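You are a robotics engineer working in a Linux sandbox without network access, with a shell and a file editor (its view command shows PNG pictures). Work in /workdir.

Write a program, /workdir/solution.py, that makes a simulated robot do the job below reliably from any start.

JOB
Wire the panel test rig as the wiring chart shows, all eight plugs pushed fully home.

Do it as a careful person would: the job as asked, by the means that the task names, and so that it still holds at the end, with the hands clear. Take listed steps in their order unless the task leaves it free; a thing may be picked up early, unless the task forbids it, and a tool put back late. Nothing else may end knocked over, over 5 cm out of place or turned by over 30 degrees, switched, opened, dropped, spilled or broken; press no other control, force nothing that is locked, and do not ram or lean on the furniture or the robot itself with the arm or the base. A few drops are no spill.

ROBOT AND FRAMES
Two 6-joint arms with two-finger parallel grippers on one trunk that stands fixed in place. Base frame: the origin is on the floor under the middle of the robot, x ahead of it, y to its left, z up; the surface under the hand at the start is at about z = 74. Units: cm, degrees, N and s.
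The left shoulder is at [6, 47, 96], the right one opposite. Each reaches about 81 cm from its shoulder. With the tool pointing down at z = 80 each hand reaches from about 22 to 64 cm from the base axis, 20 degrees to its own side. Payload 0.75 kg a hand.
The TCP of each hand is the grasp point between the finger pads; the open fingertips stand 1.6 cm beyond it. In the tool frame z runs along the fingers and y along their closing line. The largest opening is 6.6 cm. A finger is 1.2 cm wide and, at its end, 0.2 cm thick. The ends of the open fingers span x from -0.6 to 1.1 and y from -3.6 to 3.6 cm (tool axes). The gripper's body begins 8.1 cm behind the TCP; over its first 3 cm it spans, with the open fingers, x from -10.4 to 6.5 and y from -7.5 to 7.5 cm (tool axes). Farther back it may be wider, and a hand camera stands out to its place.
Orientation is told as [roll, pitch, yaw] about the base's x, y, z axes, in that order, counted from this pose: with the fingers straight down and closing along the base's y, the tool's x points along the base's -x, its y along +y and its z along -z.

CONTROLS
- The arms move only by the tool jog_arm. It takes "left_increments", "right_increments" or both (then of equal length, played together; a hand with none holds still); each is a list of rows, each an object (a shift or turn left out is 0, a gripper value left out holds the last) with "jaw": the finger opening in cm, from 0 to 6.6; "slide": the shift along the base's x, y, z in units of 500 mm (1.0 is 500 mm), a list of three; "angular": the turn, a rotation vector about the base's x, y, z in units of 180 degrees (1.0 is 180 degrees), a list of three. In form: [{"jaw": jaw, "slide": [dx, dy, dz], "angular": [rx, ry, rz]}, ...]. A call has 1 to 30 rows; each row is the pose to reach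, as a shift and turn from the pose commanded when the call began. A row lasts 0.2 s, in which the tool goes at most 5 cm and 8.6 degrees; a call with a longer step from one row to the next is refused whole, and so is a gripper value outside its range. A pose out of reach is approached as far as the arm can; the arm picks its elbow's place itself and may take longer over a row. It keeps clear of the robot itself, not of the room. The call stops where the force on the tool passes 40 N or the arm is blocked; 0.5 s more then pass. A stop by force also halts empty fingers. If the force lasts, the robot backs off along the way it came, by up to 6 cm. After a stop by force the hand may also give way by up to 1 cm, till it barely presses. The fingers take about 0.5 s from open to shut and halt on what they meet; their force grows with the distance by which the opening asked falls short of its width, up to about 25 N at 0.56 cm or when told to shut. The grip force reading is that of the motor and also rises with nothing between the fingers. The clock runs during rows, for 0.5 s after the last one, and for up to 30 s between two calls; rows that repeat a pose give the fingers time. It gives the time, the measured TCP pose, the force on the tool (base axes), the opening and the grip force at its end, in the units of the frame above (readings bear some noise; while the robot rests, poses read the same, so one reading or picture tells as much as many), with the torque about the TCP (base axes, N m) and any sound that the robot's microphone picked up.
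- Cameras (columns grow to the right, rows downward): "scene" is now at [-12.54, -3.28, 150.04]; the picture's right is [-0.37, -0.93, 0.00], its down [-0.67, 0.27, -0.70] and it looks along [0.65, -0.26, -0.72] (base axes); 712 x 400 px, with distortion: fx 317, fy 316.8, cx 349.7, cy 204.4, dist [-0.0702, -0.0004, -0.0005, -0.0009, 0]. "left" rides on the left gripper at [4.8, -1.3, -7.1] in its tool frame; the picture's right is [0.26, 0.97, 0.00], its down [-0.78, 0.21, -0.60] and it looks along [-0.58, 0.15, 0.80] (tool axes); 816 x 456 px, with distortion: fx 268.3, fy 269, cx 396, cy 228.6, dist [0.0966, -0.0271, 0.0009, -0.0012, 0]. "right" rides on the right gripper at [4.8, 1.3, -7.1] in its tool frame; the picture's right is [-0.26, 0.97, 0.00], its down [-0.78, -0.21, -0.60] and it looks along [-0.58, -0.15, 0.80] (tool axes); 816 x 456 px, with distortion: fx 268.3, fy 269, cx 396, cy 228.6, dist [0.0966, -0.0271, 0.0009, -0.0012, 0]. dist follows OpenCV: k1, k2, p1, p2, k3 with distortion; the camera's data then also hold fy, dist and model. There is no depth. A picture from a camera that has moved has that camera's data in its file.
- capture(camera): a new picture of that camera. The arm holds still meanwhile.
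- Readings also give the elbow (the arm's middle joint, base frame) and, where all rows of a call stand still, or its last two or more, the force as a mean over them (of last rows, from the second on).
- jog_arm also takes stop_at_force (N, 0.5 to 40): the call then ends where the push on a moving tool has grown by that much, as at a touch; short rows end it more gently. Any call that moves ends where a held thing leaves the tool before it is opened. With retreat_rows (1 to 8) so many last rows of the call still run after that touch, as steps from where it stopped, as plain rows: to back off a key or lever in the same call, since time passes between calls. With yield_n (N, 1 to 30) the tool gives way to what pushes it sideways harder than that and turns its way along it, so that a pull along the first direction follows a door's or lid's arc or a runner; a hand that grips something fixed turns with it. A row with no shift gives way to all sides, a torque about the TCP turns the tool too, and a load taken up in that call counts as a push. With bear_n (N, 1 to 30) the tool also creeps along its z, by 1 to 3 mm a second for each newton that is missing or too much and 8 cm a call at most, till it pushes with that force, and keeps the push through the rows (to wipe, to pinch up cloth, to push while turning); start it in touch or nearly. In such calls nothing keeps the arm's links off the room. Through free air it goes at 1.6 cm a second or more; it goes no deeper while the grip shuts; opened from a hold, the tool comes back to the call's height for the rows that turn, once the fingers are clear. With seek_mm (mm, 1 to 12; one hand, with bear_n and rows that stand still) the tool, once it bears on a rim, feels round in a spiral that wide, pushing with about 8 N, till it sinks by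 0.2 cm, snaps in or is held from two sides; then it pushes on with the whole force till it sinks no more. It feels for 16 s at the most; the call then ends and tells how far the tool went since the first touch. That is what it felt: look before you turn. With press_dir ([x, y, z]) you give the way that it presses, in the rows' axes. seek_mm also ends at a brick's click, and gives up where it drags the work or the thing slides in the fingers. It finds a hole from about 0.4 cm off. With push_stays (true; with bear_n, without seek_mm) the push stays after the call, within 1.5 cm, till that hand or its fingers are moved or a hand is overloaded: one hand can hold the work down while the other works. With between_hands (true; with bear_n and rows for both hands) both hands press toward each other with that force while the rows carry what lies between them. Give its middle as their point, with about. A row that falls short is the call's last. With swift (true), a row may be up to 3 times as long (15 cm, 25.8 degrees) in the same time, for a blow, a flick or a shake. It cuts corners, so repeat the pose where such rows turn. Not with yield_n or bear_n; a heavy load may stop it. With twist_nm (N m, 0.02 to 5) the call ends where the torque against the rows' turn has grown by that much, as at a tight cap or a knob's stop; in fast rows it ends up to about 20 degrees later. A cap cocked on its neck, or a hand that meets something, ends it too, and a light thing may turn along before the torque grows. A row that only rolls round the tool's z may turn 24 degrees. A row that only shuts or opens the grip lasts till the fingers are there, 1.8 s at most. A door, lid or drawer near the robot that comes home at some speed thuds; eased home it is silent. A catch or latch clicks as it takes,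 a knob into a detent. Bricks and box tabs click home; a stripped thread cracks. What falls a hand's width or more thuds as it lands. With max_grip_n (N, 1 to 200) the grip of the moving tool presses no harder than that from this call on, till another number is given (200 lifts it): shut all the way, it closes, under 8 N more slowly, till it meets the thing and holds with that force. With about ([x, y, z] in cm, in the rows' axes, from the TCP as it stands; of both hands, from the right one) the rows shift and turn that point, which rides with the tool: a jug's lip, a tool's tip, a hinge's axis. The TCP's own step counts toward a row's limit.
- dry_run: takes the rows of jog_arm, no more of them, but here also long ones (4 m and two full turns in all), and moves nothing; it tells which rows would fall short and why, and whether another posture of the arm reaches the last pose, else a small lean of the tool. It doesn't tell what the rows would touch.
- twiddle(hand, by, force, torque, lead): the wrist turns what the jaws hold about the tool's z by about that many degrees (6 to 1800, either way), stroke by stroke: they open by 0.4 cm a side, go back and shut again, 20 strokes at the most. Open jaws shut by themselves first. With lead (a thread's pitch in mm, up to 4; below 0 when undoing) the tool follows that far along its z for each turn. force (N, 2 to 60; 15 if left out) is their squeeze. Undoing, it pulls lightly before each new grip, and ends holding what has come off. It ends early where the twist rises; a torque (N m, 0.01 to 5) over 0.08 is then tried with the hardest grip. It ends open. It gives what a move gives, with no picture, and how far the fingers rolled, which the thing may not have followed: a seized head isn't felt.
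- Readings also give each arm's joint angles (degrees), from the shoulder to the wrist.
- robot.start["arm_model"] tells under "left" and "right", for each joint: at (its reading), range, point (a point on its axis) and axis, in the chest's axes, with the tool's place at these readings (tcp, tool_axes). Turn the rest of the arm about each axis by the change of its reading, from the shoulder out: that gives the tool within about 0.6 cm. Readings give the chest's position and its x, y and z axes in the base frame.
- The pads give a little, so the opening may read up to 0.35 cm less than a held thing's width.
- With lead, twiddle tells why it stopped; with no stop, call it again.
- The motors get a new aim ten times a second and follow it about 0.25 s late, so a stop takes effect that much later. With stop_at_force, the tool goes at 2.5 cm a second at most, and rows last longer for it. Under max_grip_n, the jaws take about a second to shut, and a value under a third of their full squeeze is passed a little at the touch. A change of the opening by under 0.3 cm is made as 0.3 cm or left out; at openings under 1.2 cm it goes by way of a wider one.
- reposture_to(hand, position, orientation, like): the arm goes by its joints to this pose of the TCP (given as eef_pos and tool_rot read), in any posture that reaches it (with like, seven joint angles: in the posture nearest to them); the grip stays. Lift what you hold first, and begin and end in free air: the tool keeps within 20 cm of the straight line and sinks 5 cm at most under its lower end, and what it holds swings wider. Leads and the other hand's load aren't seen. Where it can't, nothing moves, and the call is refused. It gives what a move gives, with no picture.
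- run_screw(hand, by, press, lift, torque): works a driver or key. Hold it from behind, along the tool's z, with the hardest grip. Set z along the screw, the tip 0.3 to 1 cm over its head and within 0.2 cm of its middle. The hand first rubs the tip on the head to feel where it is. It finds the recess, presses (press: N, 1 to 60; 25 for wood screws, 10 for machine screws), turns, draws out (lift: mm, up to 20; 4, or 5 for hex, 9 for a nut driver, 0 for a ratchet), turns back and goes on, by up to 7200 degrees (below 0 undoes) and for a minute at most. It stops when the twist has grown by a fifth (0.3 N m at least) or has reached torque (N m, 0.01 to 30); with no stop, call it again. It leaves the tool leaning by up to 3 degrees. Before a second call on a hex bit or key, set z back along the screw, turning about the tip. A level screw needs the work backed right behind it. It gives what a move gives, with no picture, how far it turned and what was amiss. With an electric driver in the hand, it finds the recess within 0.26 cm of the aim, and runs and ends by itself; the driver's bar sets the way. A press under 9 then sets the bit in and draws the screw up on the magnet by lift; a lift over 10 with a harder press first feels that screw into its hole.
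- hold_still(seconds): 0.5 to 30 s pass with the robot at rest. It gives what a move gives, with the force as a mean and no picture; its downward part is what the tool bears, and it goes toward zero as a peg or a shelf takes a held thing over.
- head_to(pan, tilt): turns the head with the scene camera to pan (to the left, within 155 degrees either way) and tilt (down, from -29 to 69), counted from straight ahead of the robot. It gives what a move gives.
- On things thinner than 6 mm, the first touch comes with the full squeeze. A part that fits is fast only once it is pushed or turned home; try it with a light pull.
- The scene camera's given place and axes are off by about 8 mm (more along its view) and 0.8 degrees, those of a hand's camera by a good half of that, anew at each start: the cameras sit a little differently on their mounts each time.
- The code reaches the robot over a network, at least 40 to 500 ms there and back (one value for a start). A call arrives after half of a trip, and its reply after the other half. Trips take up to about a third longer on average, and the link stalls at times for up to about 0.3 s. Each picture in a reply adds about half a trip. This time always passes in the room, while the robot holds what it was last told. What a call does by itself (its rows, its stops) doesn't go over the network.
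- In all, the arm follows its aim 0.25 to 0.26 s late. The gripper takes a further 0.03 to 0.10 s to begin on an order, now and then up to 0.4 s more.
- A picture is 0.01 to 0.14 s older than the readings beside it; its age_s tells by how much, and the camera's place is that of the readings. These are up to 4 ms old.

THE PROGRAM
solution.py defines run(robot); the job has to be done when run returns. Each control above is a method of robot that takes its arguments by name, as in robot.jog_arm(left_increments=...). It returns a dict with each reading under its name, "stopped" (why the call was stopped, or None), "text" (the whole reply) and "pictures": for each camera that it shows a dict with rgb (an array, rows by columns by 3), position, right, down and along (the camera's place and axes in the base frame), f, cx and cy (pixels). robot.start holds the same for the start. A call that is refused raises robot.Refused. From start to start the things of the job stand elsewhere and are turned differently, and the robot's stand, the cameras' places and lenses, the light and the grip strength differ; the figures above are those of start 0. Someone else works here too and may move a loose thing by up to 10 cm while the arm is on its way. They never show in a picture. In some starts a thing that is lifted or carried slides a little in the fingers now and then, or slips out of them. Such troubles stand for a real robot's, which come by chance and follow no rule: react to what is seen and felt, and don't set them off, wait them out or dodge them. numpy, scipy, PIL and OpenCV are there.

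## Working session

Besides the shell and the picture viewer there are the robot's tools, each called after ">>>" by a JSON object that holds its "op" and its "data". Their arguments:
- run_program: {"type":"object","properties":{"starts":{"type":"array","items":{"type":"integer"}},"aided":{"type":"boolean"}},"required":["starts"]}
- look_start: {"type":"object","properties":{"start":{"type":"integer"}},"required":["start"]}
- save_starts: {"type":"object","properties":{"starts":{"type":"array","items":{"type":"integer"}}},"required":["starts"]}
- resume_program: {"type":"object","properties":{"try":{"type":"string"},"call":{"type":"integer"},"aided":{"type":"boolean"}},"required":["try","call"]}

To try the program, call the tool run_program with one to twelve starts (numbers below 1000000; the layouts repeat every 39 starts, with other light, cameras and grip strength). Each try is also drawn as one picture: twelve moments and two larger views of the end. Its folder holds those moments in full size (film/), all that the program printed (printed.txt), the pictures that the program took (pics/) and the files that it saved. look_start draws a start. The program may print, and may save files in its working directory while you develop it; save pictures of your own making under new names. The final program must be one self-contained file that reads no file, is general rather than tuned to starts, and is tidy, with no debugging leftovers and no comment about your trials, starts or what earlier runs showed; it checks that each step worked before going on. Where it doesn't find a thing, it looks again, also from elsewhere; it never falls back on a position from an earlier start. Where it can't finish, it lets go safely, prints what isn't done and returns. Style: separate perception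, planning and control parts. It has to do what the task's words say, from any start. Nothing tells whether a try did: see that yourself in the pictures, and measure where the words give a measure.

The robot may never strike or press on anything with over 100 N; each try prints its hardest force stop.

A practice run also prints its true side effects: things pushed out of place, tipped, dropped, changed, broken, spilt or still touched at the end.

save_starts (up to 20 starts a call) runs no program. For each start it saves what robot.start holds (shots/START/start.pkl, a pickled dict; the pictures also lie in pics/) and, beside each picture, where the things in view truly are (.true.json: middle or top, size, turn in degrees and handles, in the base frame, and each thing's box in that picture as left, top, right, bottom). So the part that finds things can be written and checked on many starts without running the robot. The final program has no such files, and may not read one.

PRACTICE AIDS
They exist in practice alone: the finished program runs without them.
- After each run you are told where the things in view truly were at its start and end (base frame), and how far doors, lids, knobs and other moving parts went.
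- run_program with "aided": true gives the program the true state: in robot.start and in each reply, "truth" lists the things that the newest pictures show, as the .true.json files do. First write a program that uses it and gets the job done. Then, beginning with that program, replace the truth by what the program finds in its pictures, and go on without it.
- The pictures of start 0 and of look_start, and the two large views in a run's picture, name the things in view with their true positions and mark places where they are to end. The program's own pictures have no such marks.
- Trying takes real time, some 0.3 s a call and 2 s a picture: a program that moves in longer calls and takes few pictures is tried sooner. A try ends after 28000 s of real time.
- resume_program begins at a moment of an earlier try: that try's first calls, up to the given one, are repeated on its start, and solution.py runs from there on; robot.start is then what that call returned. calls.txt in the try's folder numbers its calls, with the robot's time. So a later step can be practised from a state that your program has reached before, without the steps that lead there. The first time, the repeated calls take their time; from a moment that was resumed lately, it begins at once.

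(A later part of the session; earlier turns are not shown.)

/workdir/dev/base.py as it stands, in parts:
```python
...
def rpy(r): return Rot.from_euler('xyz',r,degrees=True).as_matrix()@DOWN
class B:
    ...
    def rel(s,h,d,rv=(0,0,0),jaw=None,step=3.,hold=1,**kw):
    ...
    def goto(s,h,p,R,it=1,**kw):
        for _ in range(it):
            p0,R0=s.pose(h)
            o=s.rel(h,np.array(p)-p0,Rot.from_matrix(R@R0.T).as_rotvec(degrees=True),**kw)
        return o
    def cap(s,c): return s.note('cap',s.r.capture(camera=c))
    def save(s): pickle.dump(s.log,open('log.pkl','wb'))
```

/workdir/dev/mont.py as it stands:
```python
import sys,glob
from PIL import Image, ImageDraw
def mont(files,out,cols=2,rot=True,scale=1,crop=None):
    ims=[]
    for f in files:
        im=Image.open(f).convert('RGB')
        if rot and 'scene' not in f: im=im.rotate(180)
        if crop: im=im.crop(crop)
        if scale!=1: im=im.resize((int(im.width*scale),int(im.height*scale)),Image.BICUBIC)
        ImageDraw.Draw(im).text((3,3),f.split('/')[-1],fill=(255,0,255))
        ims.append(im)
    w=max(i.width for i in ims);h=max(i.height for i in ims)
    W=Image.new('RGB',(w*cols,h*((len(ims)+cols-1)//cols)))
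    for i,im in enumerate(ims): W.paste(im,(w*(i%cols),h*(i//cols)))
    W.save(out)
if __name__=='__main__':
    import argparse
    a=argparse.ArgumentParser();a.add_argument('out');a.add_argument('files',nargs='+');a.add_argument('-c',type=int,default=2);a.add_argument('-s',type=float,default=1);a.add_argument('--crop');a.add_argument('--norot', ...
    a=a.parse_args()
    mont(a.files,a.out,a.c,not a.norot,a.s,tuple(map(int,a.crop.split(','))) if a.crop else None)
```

View /workdir/view/a.png

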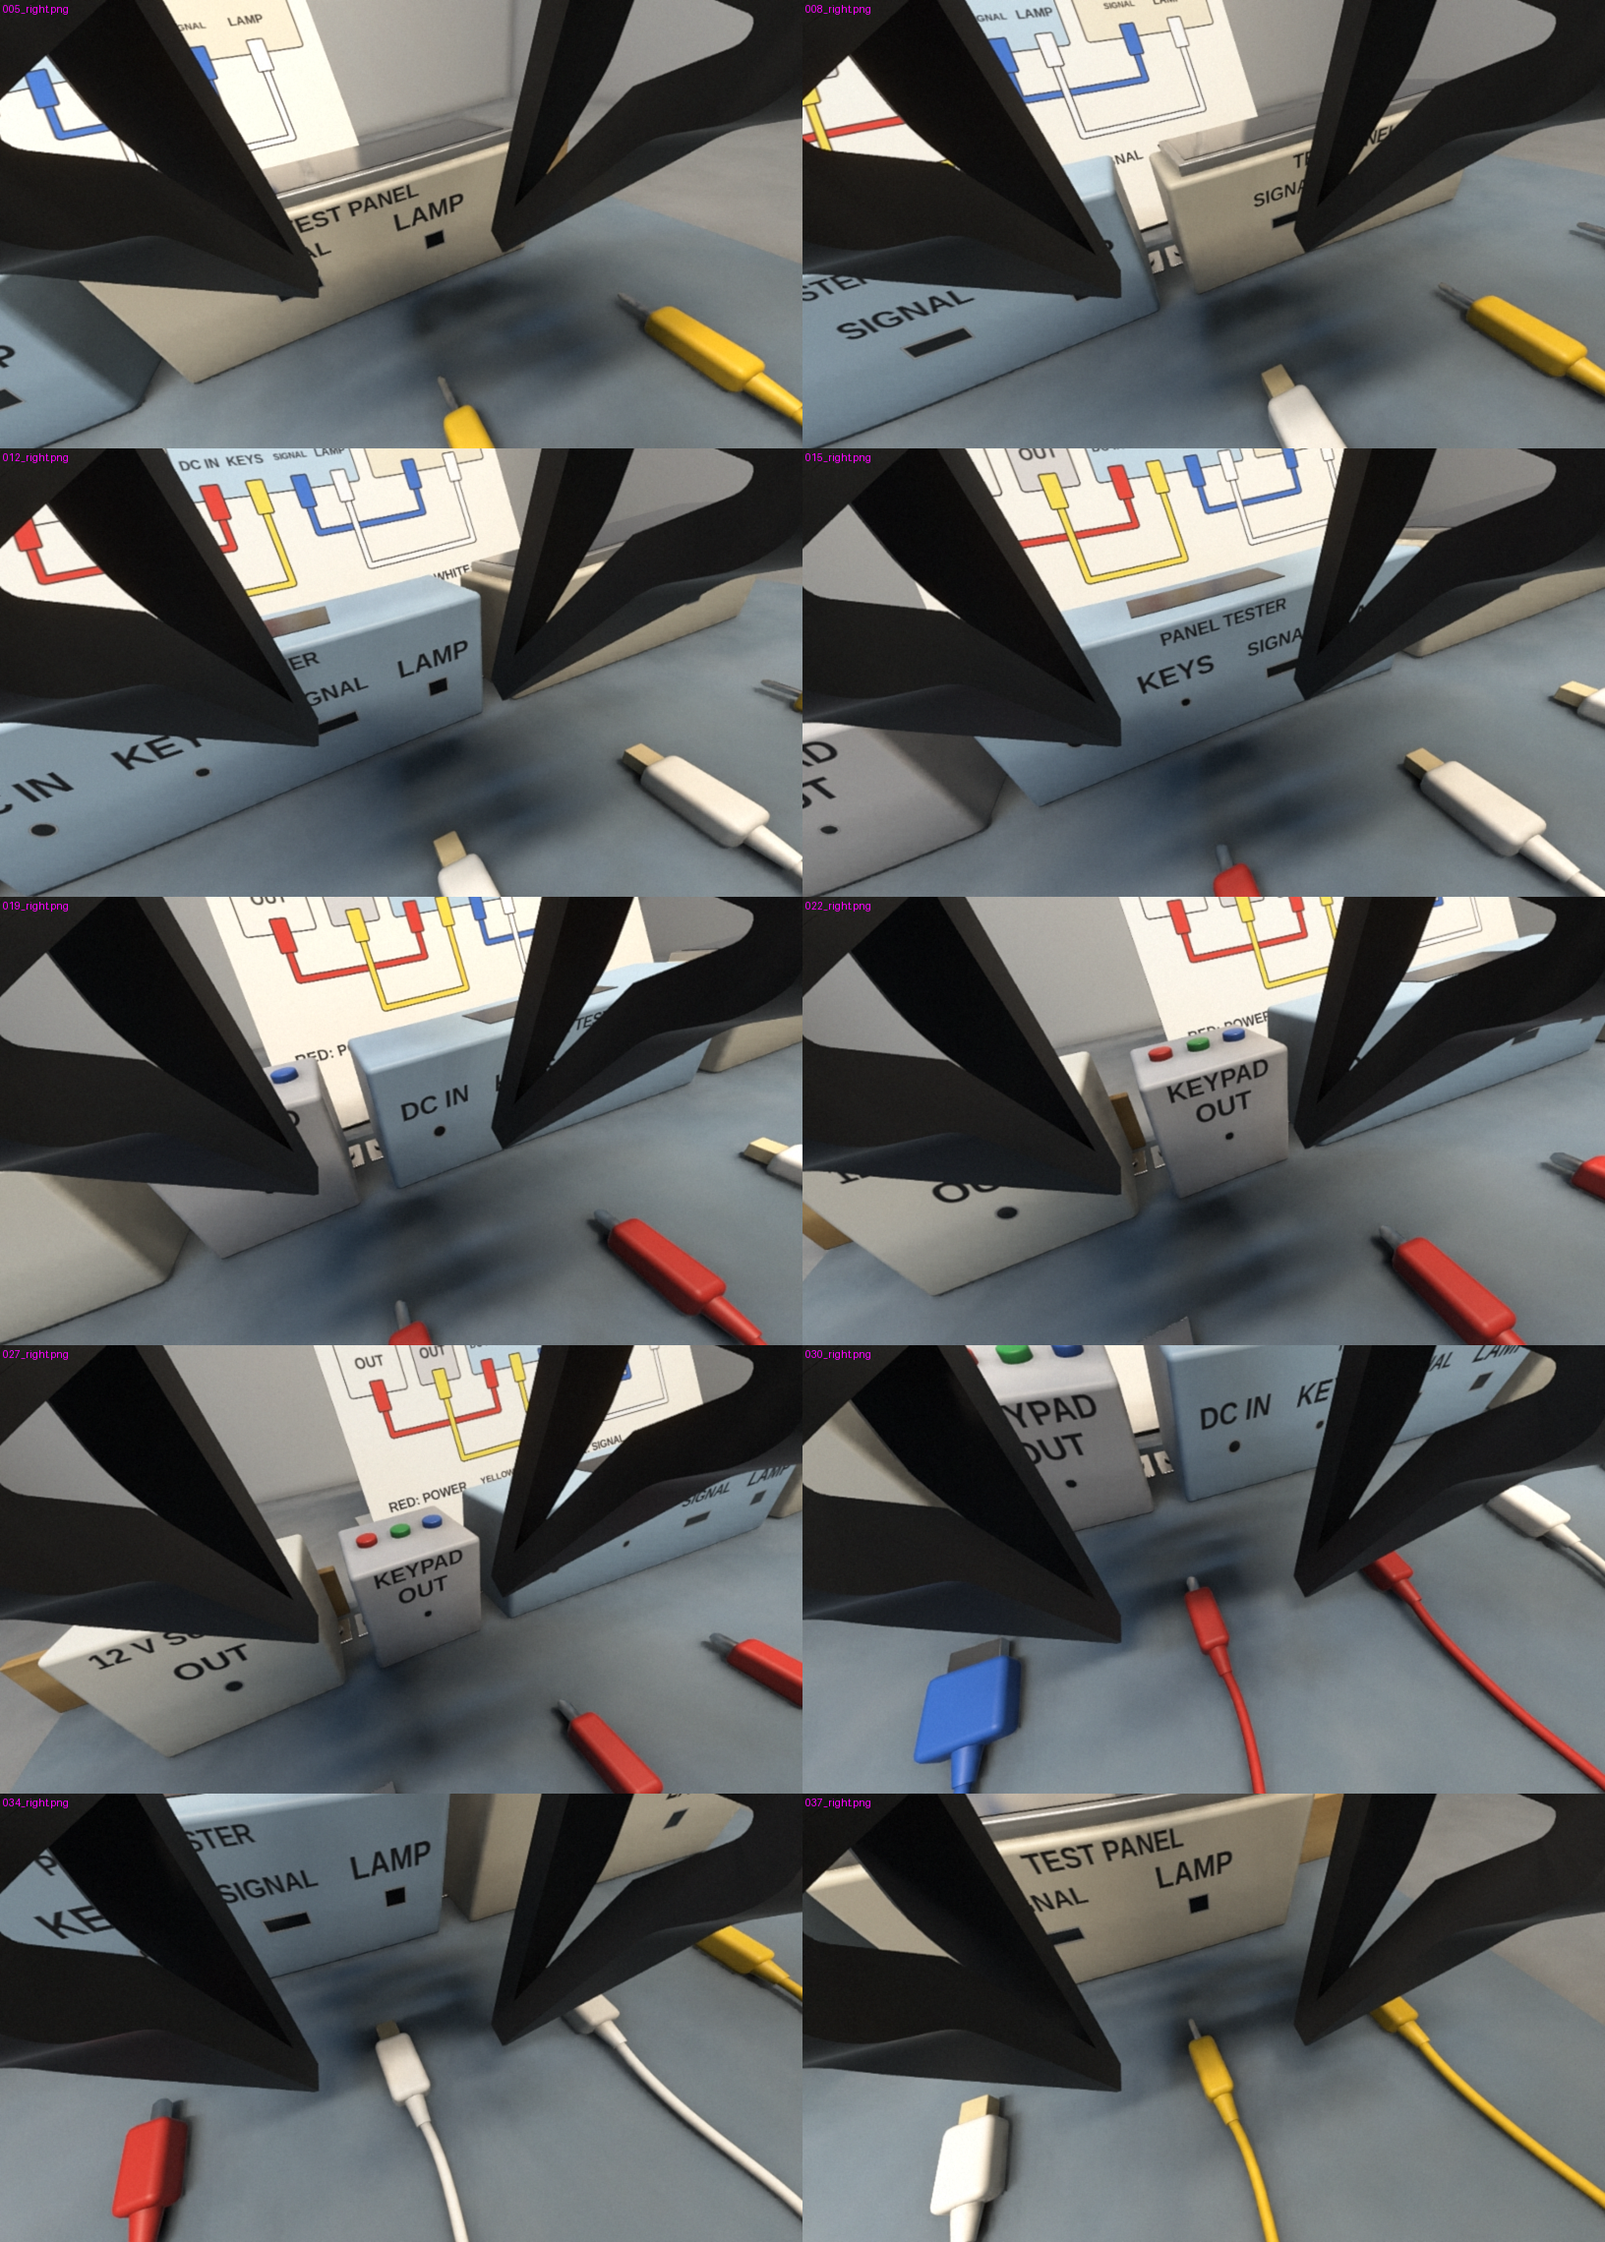

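```bash
cd /workdir; python3 - <<'E'
import pickle,numpy as np,sys
sys.path.insert(0,'dev')
from base import *
for s in range(0,39,3):
    d=pickle.load(open(f'shots/{s}/start.pkl','rb'))
    out=[]
    for h in ['left','right']:
        p=d['pictures'][h];R=rpy(d[h+'_tool_rot']);t=np.array(d[h+'_eef_pos'])
        out+= [np.round(R.T@(p['position']-t),2),np.round(R.T@p['along'],3),np.round(R.T@p['right'],3)]
    print(s,*out,p['f'],p['cx'],p['dist'],d['pictures']['scene']['f'],d['pictures']['scene']['rgb'].shape,np.round(d['left_eef_pos']),np.round(d['right_eef_pos']),d['left_elbow'][2], d['chest position'])
E
cat > dev/e2.py <<'E'
def tr(o,name):
    return [(t['centre'],t.get('yaw'),t.get('tilt'),t.get('foot_top_z')) for t in o.get('truth',[]) if t['name']==name]
def run(robot):
    b=B(robot)
    rig=[t for t in robot.start['truth'] if 'rig' in t['name']][0]
    cx,cy=rig['centre'][:2]
    b.goto('left',[34,20,100],rpy([0,0,0]))
    for name,y,pitch,sy in [('white plug',-25.8,0,-24),('yellow plug',-43.8,-30,-40),('red plug',-16.8,-15,-12)]:
        R=rpy([0,pitch,0]); z=R[:,2]
        g=np.array([49.3,y,75.25+abs(np.sin(np.radians(pitch)))*0.6])-1.6*z
        b.goto('right',g+[0,0,5],R,it=2,jaw=3.5)
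        b.cap('right')
        o=b.goto('right',g+[0,0,1],R,it=1)
        o=b.goto('right',g,R,it=1,step=.3); print(o['right_eef_pos'],g,o['right_force'])
        b.cap('right')
        o=b.rel('right',[0,0,0],jaw=0,hold=4); print(o['right_finger_gap'],o['right_grip_force'])
        o=b.cap('right'); print(tr(o,name))
        b.rel('right',[0,0,2.5])
        o=b.cap('right'); print(tr(o,name))
        b.rel('right',[3,sy-y,0])
        o=b.cap('right'); print(tr(o,name),o['right_eef_pos'],o['right_tool_rot'])
        b.rel('right',[-3,y-sy,0])
        b.rel('right',[0,0,-2.5])
        b.rel('right',[0,0,0],jaw=3.5,hold=3)
        b.rel('right',[0,0,6])
    b.save()
E
cat dev/base.py dev/e2.py > solution.py
```

```text
0 [ 4.91 -1.24 -7.09] [-0.578  0.154  0.802] [ 0.256  0.967 -0.   ] [ 4.81  1.25 -7.11] [-0.578 -0.152  0.802] [-0.255  0.967 -0.001] 268.3 396.0 [ 0.0966 -0.0271  0.0009 -0.0012  0.    ] 317.0 (400, 712, 3) [ 35.   6. 101.] [ 31. -16. 109.] 118.78 [-0.01, 0.01, 96.01]
3 [ 4.73 -1.31 -7.1 ] [-0.577  0.154  0.802] [ 0.257  0.966 -0.   ] [ 4.83  1.29 -7.13] [-0.576 -0.151  0.803] [-0.255  0.967 -0.001] 268.3 396.0 [ 0.0966 -0.0271  0.0009 -0.0012  0.    ] 424.3 (400, 712, 3) [ 28.   9. 106.] [ 29. -20. 110.] 122.9 [-0.01, -0.0, 95.99]
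6 [ 4.82 -1.36 -7.1 ] [-0.577  0.15   0.803] [0.254 0.967 0.001] [ 4.79  1.29 -7.14] [-0.577 -0.155  0.802] [-0.257  0.966  0.001] 268.3 396.0 [ 0.0966 -0.0271  0.0009 -0.0012  0.    ] 451.1 (400, 712, 3) [ 33.  12. 102.] [ 31. -17. 109.] 122.79 [0.0, 0.0, 96.0]
9 [ 4.69 -1.19 -7.1 ] [-0.577  0.155  0.802] [ 0.257  0.966 -0.001] [ 4.83  1.29 -7.13] [-0.577 -0.152  0.802] [-0.255  0.967 -0.001] 268.3 396.0 [ 0.0966 -0.0271  0.0009 -0.0012  0.    ] 474.6 (400, 712, 3) [34.  9. 97.] [ 38. -27. 102.] 120.9 [-0.0, 0.0, 95.99]
12 [ 4.67 -1.18 -7.09] [-0.576  0.151  0.803] [0.254 0.967 0.   ] [ 4.82  1.26 -7.16] [-0.577 -0.154  0.803] [-0.256  0.967  0.001] 268.3 396.0 [ 0.0966 -0.0271  0.0009 -0.0012  0.    ] 318.6 (400, 712, 3) [ 36.  21. 100.] [34. -7. 97.] 124.61 [-0.01, 0.01, 96.01]
15 [ 4.68 -1.36 -7.08] [-0.577  0.152  0.802] [0.257 0.966 0.001] [ 4.81  1.28 -7.15] [-0.577 -0.153  0.802] [-0.256  0.967  0.   ] 268.3 396.0 [ 0.0966 -0.0271  0.0009 -0.0012  0.    ] 466.1 (400, 712, 3) [ 34.  10. 103.] [ 38. -27. 104.] 121.79 [0.01, 0.01, 95.99]
18 [ 4.67 -1.27 -7.13] [-0.578  0.153  0.802] [ 0.255  0.967 -0.001] [ 4.81  1.32 -7.14] [-0.577 -0.153  0.802] [-0.257  0.966 -0.001] 268.3 396.0 [ 0.0966 -0.0271  0.0009 -0.0012  0.    ] 490.0 (400, 712, 3) [ 36.  22. 106.] [ 34. -10.  97.] 125.1 [-0.01, 0.01, 95.99]
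21 [ 4.91 -1.33 -7.08] [-0.576  0.154  0.803] [ 0.257  0.967 -0.001] [ 4.8   1.29 -7.14] [-0.576 -0.153  0.803] [-0.256  0.967  0.001] 268.3 396.0 [ 0.0966 -0.0271  0.0009 -0.0012  0.    ] 471.3 (400, 712, 3) [ 41.  42. 104.] [35. -2. 97.] 126.12 [0.0, -0.0, 95.99]
24 [ 4.74 -1.37 -7.09] [-0.577  0.154  0.802] [0.258 0.966 0.   ] [ 4.81  1.28 -7.13] [-0.578 -0.152  0.802] [-0.255  0.967 -0.   ] 268.3 396.0 [ 0.0966 -0.0271  0.0009 -0.0012  0.    ] 515.2 (400, 712, 3) [ 28.   8. 105.] [ 39. -22. 101.] 122.4 [-0.02, 0.03, 96.02]
27 [ 4.86 -1.21 -7.08] [-0.577  0.152  0.802] [0.256 0.967 0.001] [ 4.81  1.28 -7.16] [-0.576 -0.154  0.803] [-0.256  0.967  0.001] 268.3 396.0 [ 0.0966 -0.0271  0.0009 -0.0012  0.    ] 468.5 (400, 712, 3) [ 28.   9. 106.] [ 36. -21. 103.] 123.0 [-0.01, 0.01, 96.01]
30 [ 4.9  -1.21 -7.06] [-0.576  0.153  0.803] [0.258 0.966 0.001] [ 4.8   1.26 -7.08] [-0.576 -0.152  0.803] [-0.255  0.967  0.   ] 268.3 396.0 [ 0.0966 -0.0271  0.0009 -0.0012  0.    ] 515.2 (400, 712, 3) [ 27.  10. 109.] [ 37. -19. 102.] 123.4 [-0.0, 0.02, 96.0]
33 [ 4.96 -1.35 -7.1 ] [-0.577  0.153  0.802] [0.258 0.966 0.001] [ 4.76  1.28 -7.15] [-0.577 -0.152  0.802] [-0.254  0.967  0.   ] 268.3 396.0 [ 0.0966 -0.0271  0.0009 -0.0012  0.    ] 515.2 (400, 712, 3) [ 34.   8. 100.] [ 39. -24. 104.] 120.01 [0.02, 0.02, 96.01]
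36 [ 4.74 -1.21 -7.1 ] [-0.578  0.152  0.802] [0.255 0.967 0.   ] [ 4.9   1.31 -7.05] [-0.578 -0.154  0.802] [-0.257  0.966  0.   ] 268.3 396.0 [ 0.0966 -0.0271  0.0009 -0.0012  0.    ] 504.8 (400, 712, 3) [ 35.   7. 103.] [ 31. -16. 110.] 119.61 [0.01, -0.01, 96.0]
```

>>> {"op": "run_program", "data": {"starts": [0], "aided": true}}

```text
start 0: the program crashed; ended at 15 s after 13 calls; force stops 0; side effects: rig lamp a is still touched; picture: runs/005_start0/film.png
truly, at the start (base frame, cm): blue signal lead middle [40.0, 5.8, 75.3]; blue plug middle [50.2, 10.2, 75.6], turned -90.0 degrees; blue plug middle [50.2, 1.2, 75.6], turned -90.0 degrees; red power lead middle [40.0, -12.3, 75.3]; red plug middle [50.2, -7.8, 75.6], turned -90.0 degrees; red plug middle [50.2, -16.8, 75.6], turned -90.0 degrees; white lamp lead middle [40.0, -30.2, 75.3]; white plug middle [50.1, -25.8, 75.6], turned -90.0 degrees; white plug middle [50.1, -34.8, 75.6], turned -90.0 degrees; yellow keypad lead middle [39.9, -48.2, 75.3]; yellow plug middle [50.4, -43.8, 75.6], turned -90.0 degrees; yellow plug middle [50.4, -52.8, 75.6], turned -90.0 degrees; panel test rig middle [49.1, -21.3, 78.3], turned -90.0 degrees
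truly, at the end (base frame, cm): blue signal lead middle [40.0, 5.8, 75.3]; blue plug middle [50.2, 10.2, 75.6], turned -90.0 degrees; blue plug middle [50.2, 1.2, 75.6], turned -90.0 degrees; red power lead middle [40.0, -12.3, 75.3]; red plug middle [50.2, -7.8, 75.6], turned -90.0 degrees; red plug middle [50.2, -16.8, 75.6], turned -90.0 degrees; white lamp lead middle [41.3, -29.1, 75.8]; white plug middle [52.7, -24.6, 77.7], turned -95.0 degrees; white plug middle [50.1, -34.8, 75.6], turned -90.0 degrees; yellow keypad lead middle [39.9, -48.2, 75.3]; yellow plug middle [50.4, -43.8, 75.6], turned -90.0 degrees; yellow plug middle [50.4, -52.8, 75.6], turned -90.0 degrees; panel test rig middle [49.1, -21.3, 78.3], turned -90.0 degrees; wiring chart middle [78.2, -24.2, 87.3], turned -88.0 degrees
[49.35, -25.86, 76.82] [ 49.3  -25.8   76.85] [1.3, 0.8, 1.6]
1.52 24.4
[([50.0, -26.3, 75.6], -95.0, 90, [75.0, 76.3]), ([50.1, -34.8, 75.6], -90.0, 90, [75.0, 76.2])]
[([49.4, -26.6, 76.7], -95.0, 89, [76.0, 77.4]), ([50.1, -34.8, 75.6], -90.0, 90, [75.0, 76.2])]
Traceback (most recent call last):
  File "solution.py", line 49, in run
    o=b.cap('right'); print(tr(o,name),o['right_eef_pos'],o['right_tool_rot'])
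                                       ~^^^^^^^^^^^^^^^^^
KeyError: 'right_eef_pos'
```

```bash
cd /workdir; sed -i "s/o\['right_eef_pos'\],o\['right_tool_rot'\])/b.last['right_eef_pos'],b.last['right_tool_rot'],o.keys(),o['text'])/" dev/e2.py; cat dev/base.py dev/e2.py > solution.py
```

```text
(no output)
```

>>> {"op": "run_program", "data": {"starts": [0], "aided": true}}

```text
start 0: the program ran to its end; ended at 55 s after 49 calls; force stops 0; side effects: none; picture: runs/006_start0/film.png
truly, at the start (base frame, cm): blue signal lead middle [40.0, 5.8, 75.3]; blue plug middle [50.2, 10.2, 75.6], turned -90.0 degrees; blue plug middle [50.2, 1.2, 75.6], turned -90.0 degrees; red power lead middle [40.0, -12.3, 75.3]; red plug middle [50.2, -7.8, 75.6], turned -90.0 degrees; red plug middle [50.2, -16.8, 75.6], turned -90.0 degrees; white lamp lead middle [40.0, -30.2, 75.3]; white plug middle [50.1, -25.8, 75.6], turned -90.0 degrees; white plug middle [50.1, -34.8, 75.6], turned -90.0 degrees; yellow keypad lead middle [39.9, -48.2, 75.3]; yellow plug middle [50.4, -43.8, 75.6], turned -90.0 degrees; yellow plug middle [50.4, -52.8, 75.6], turned -90.0 degrees; panel test rig middle [49.1, -21.3, 78.3], turned -90.0 degrees
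truly, at the end (base frame, cm): blue signal lead middle [40.0, 5.8, 75.3]; blue plug middle [50.2, 10.2, 75.6], turned -90.0 degrees; blue plug middle [50.2, 1.2, 75.6], turned -90.0 degrees; red power lead middle [40.0, -12.1, 75.3]; red plug middle [50.2, -7.8, 75.6], turned -91.0 degrees; red plug middle [50.2, -17.4, 75.6], turned -95.0 degrees; white lamp lead middle [40.0, -29.6, 75.3]; white plug middle [50.1, -25.9, 75.6], turned -96.0 degrees; white plug middle [50.1, -34.8, 75.6], turned -91.0 degrees; yellow keypad lead middle [40.1, -47.2, 75.3]; yellow plug middle [50.4, -45.0, 75.6], turned -100.0 degrees; yellow plug middle [50.4, -52.8, 75.6], turned -96.0 degrees; panel test rig middle [49.1, -21.3, 78.3], turned -90.0 degrees; wiring chart middle [78.2, -24.2, 87.3], turned -88.0 degrees
[49.35, -25.86, 76.82] [ 49.3  -25.8   76.85] [1.3, 0.8, 1.6]
1.52 24.4
[([50.0, -26.3, 75.6], -95.0, 90, [75.0, 76.3]), ([50.1, -34.8, 75.6], -90.0, 90, [75.0, 76.2])]
[([49.4, -26.6, 76.7], -95.0, 89, [76.0, 77.4]), ([50.1, -34.8, 75.6], -90.0, 90, [75.0, 76.2])]
[([52.7, -24.6, 77.7], -95.0, 89, [77.0, 78.3]), ([50.1, -34.8, 75.6], -90.0, 90, [75.0, 76.2])] [51.88, -24.26, 78.79] [-0.6, 0.8, 0.2] dict_keys(['stopped', 'text', 'taken', 'truth', 'pictures']) taken
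[48.42, -43.92, 77.04] [ 48.5        -43.8         76.93564065] [-2.3, -0.2, 2.1]
1.12 24.7
[([50.3, -45.1, 75.7], -99.0, 92, [74.9, 76.4]), ([50.4, -52.8, 75.6], -90.0, 90, [75.0, 76.2])]
[([49.5, -45.1, 76.8], -99.0, 90, [76.2, 77.5]), ([50.4, -52.8, 75.6], -90.0, 90, [75.0, 76.2])]
[([52.7, -41.3, 77.6], -98.0, 91, [77.0, 78.3]), ([50.4, -52.8, 75.6], -93.0, 90, [75.0, 76.2])] [50.95, -40.29, 79.09] [-0.6, -29.2, 0.6] dict_keys(['stopped', 'text', 'taken', 'truth', 'pictures']) taken
[48.78, -16.67, 76.92] [ 48.88588953 -16.8         76.95077275] [1.0, 1.0, 2.1]
1.2 24.8
[([50.2, -7.8, 75.6], -90.0, 90, [75.0, 76.3]), ([50.3, -17.5, 75.7], -96.0, 90, [75.0, 76.3])]
[([50.2, -7.8, 75.6], -90.0, 90, [75.0, 76.3]), ([49.7, -17.8, 76.6], -97.0, 89, [75.9, 77.3])]
[([50.2, -7.8, 75.6], -91.0, 90, [75.0, 76.3]), ([53.0, -13.1, 77.5], -96.0, 89, [76.8, 78.2])] [51.53, -12.39, 78.73] [-0.7, -14.2, -0.2] dict_keys(['stopped', 'text', 'taken', 'truth', 'pictures']) taken
```

```bash
cd /workdir; python3 dev/mont.py view/a.png -c 3 $(ls runs/006_start0/pics/0*_right.png | tail -15) -s 0.8
```

```text
(no output)
```

View /workdir/view/a.png

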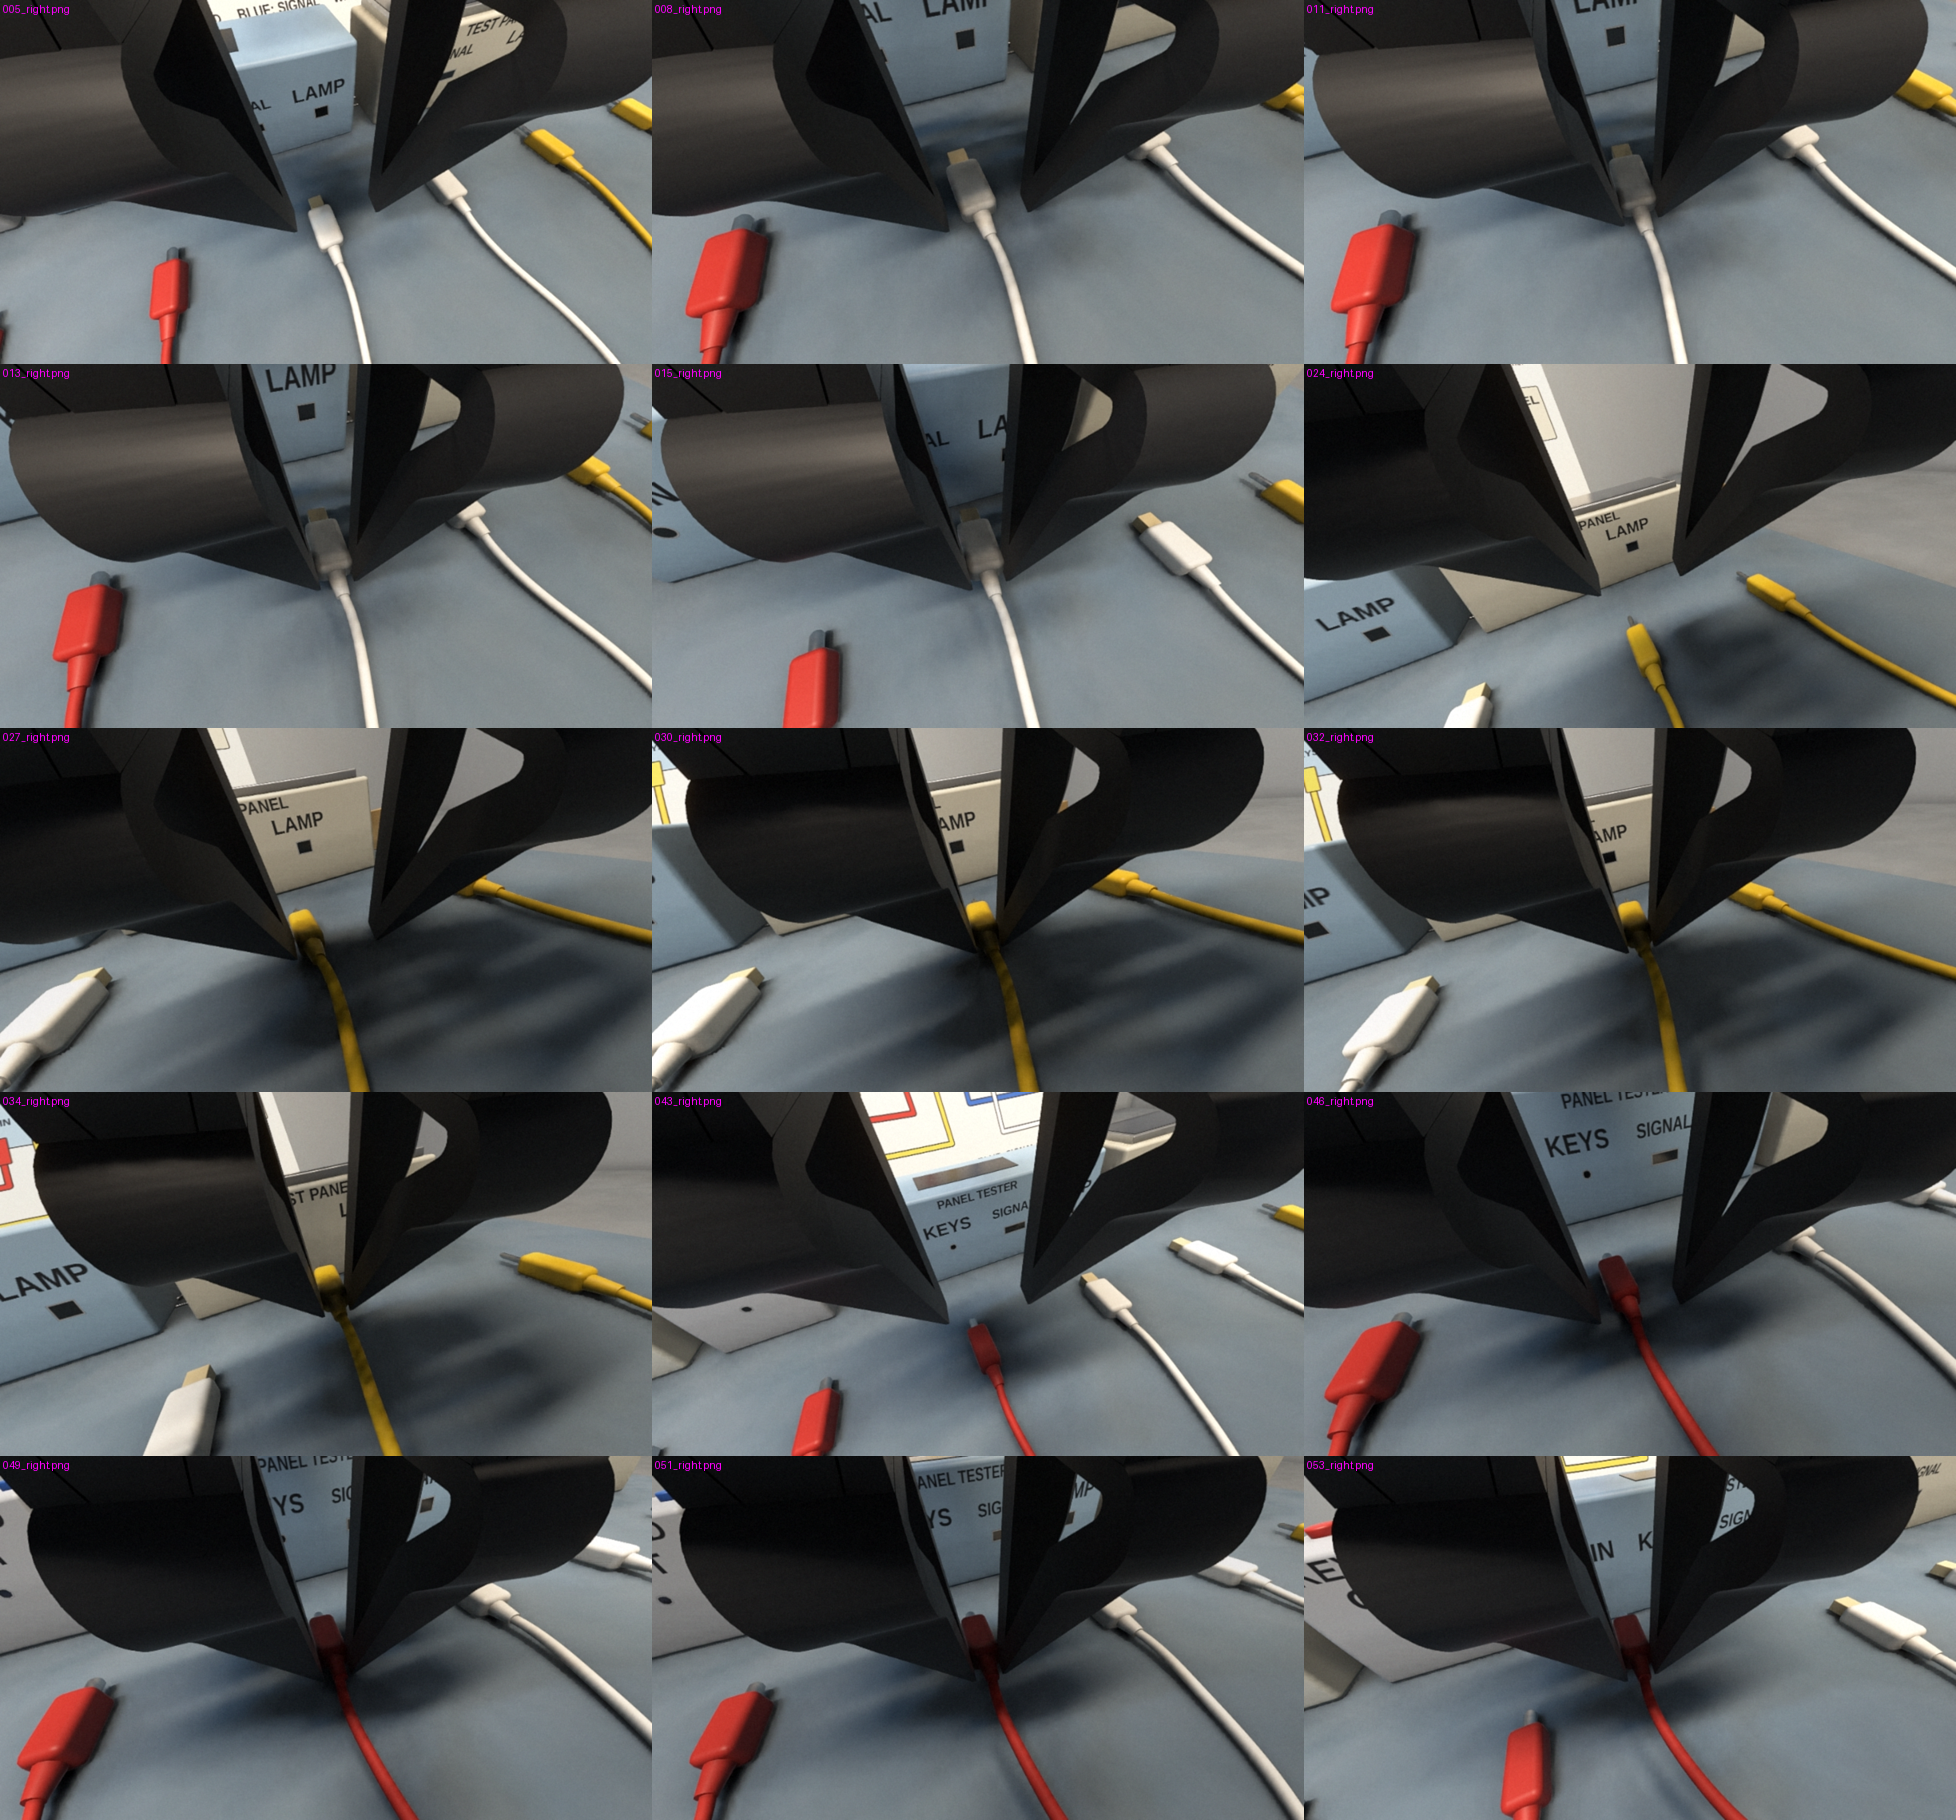

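View /workdir/view/a.png

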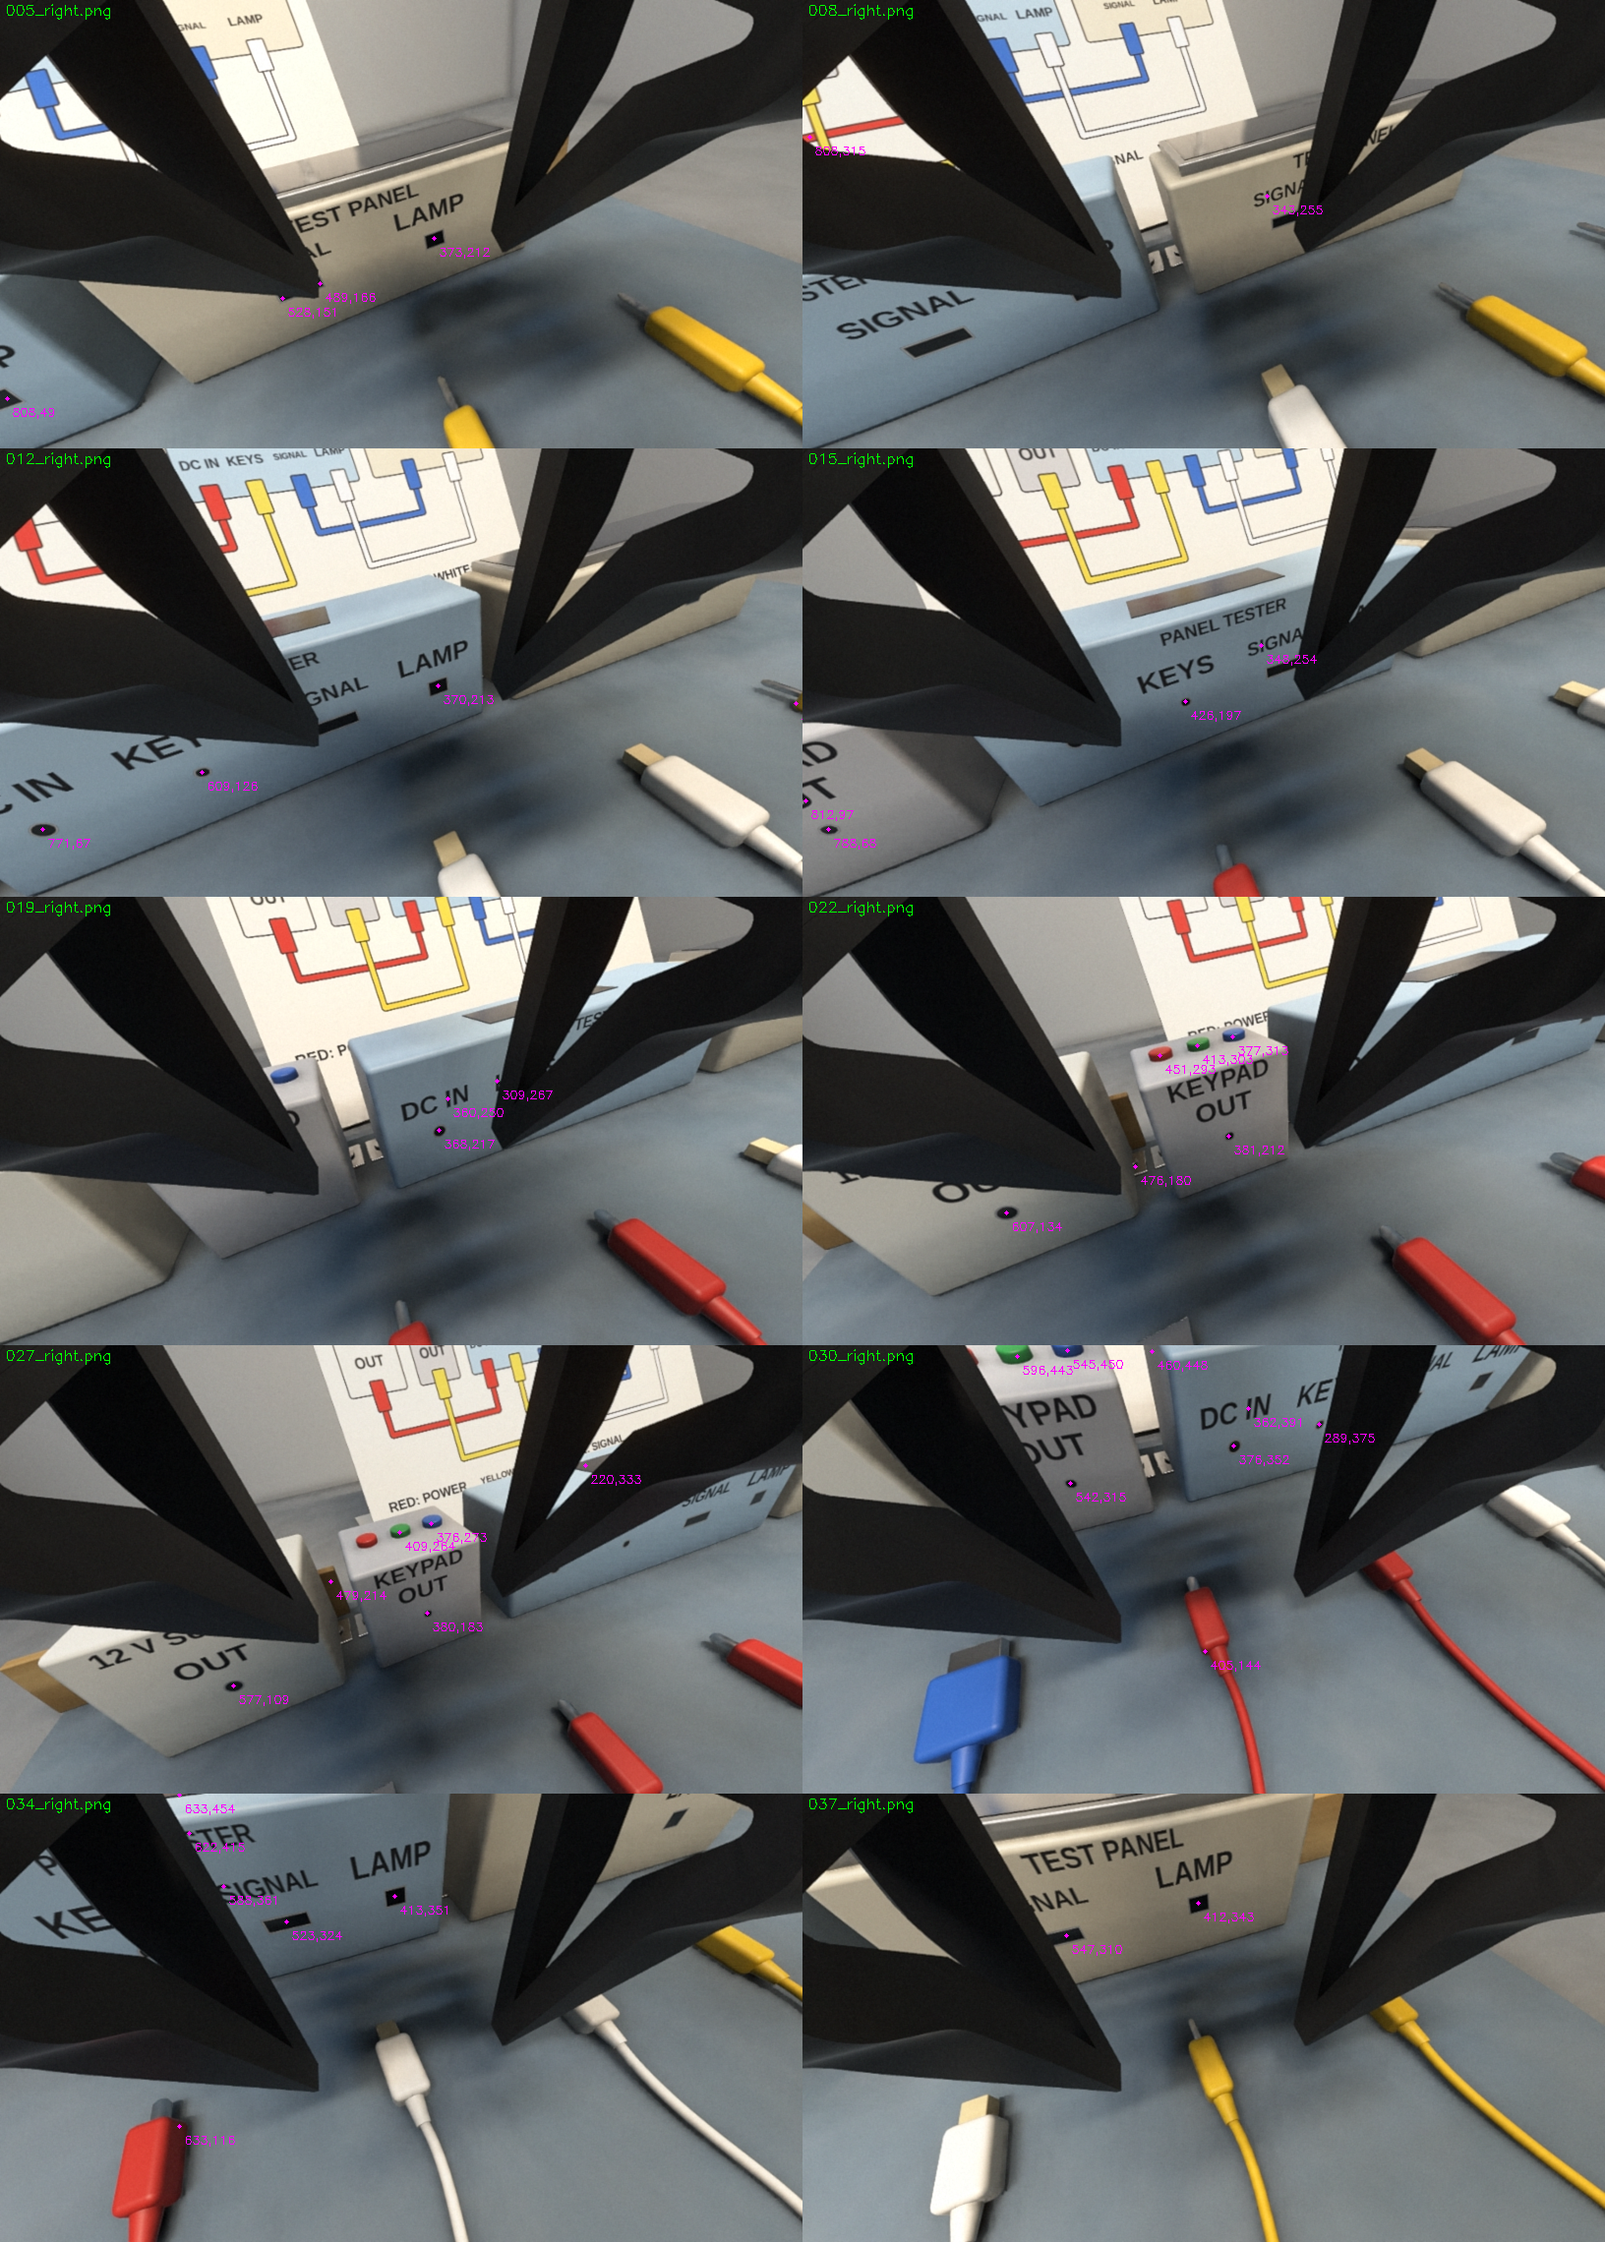

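```bash
cd /workdir; cat > dev/e3.py <<'E'
def run(robot):
    b=B(robot)
    rig=[t for t in robot.start['truth'] if 'rig' in t['name']][0]
    cx,cy=rig['centre'][:2]
    b.goto('left',[34,40,102],rpy([0,0,0]))
    for h,ys,sg in [('right',[-30,-25,-20,-15,-10,-5,0,5,10],-1),('left',[30,25,20,15,10,5,0,-5],1)]:
        for y in ys:
            o=b.goto(h,[cx+7,cy+y,86],rpy([0,-45,0])); b.cap(h); print(h,o[h+'_eef_pos'],o[h+'_tool_rot'],o['stopped'],o[h+'_joint angles'])
        for y in ys[::-1]:
            o=b.goto(h,[cx+5,cy+y+2,80.5],rpy([0,-10,0])); b.cap(h); print(h,o[h+'_eef_pos'],o[h+'_tool_rot'],o['stopped'],o[h+'_joint angles'])
        b.rel(h,[-2,0,8])
        for y in ys[::2]:
            o=b.goto(h,[cx+2,cy+y,94],rpy([0,-30,0])); b.cap(h); print(h,o[h+'_eef_pos'],o[h+'_tool_rot'],o['stopped'],o[h+'_joint angles'])
        b.goto(h,[34,40*sg,102],rpy([0,0,0]))
    b.save()
E
cat dev/base.py dev/e3.py > solution.py
```

```text
(no output)
```

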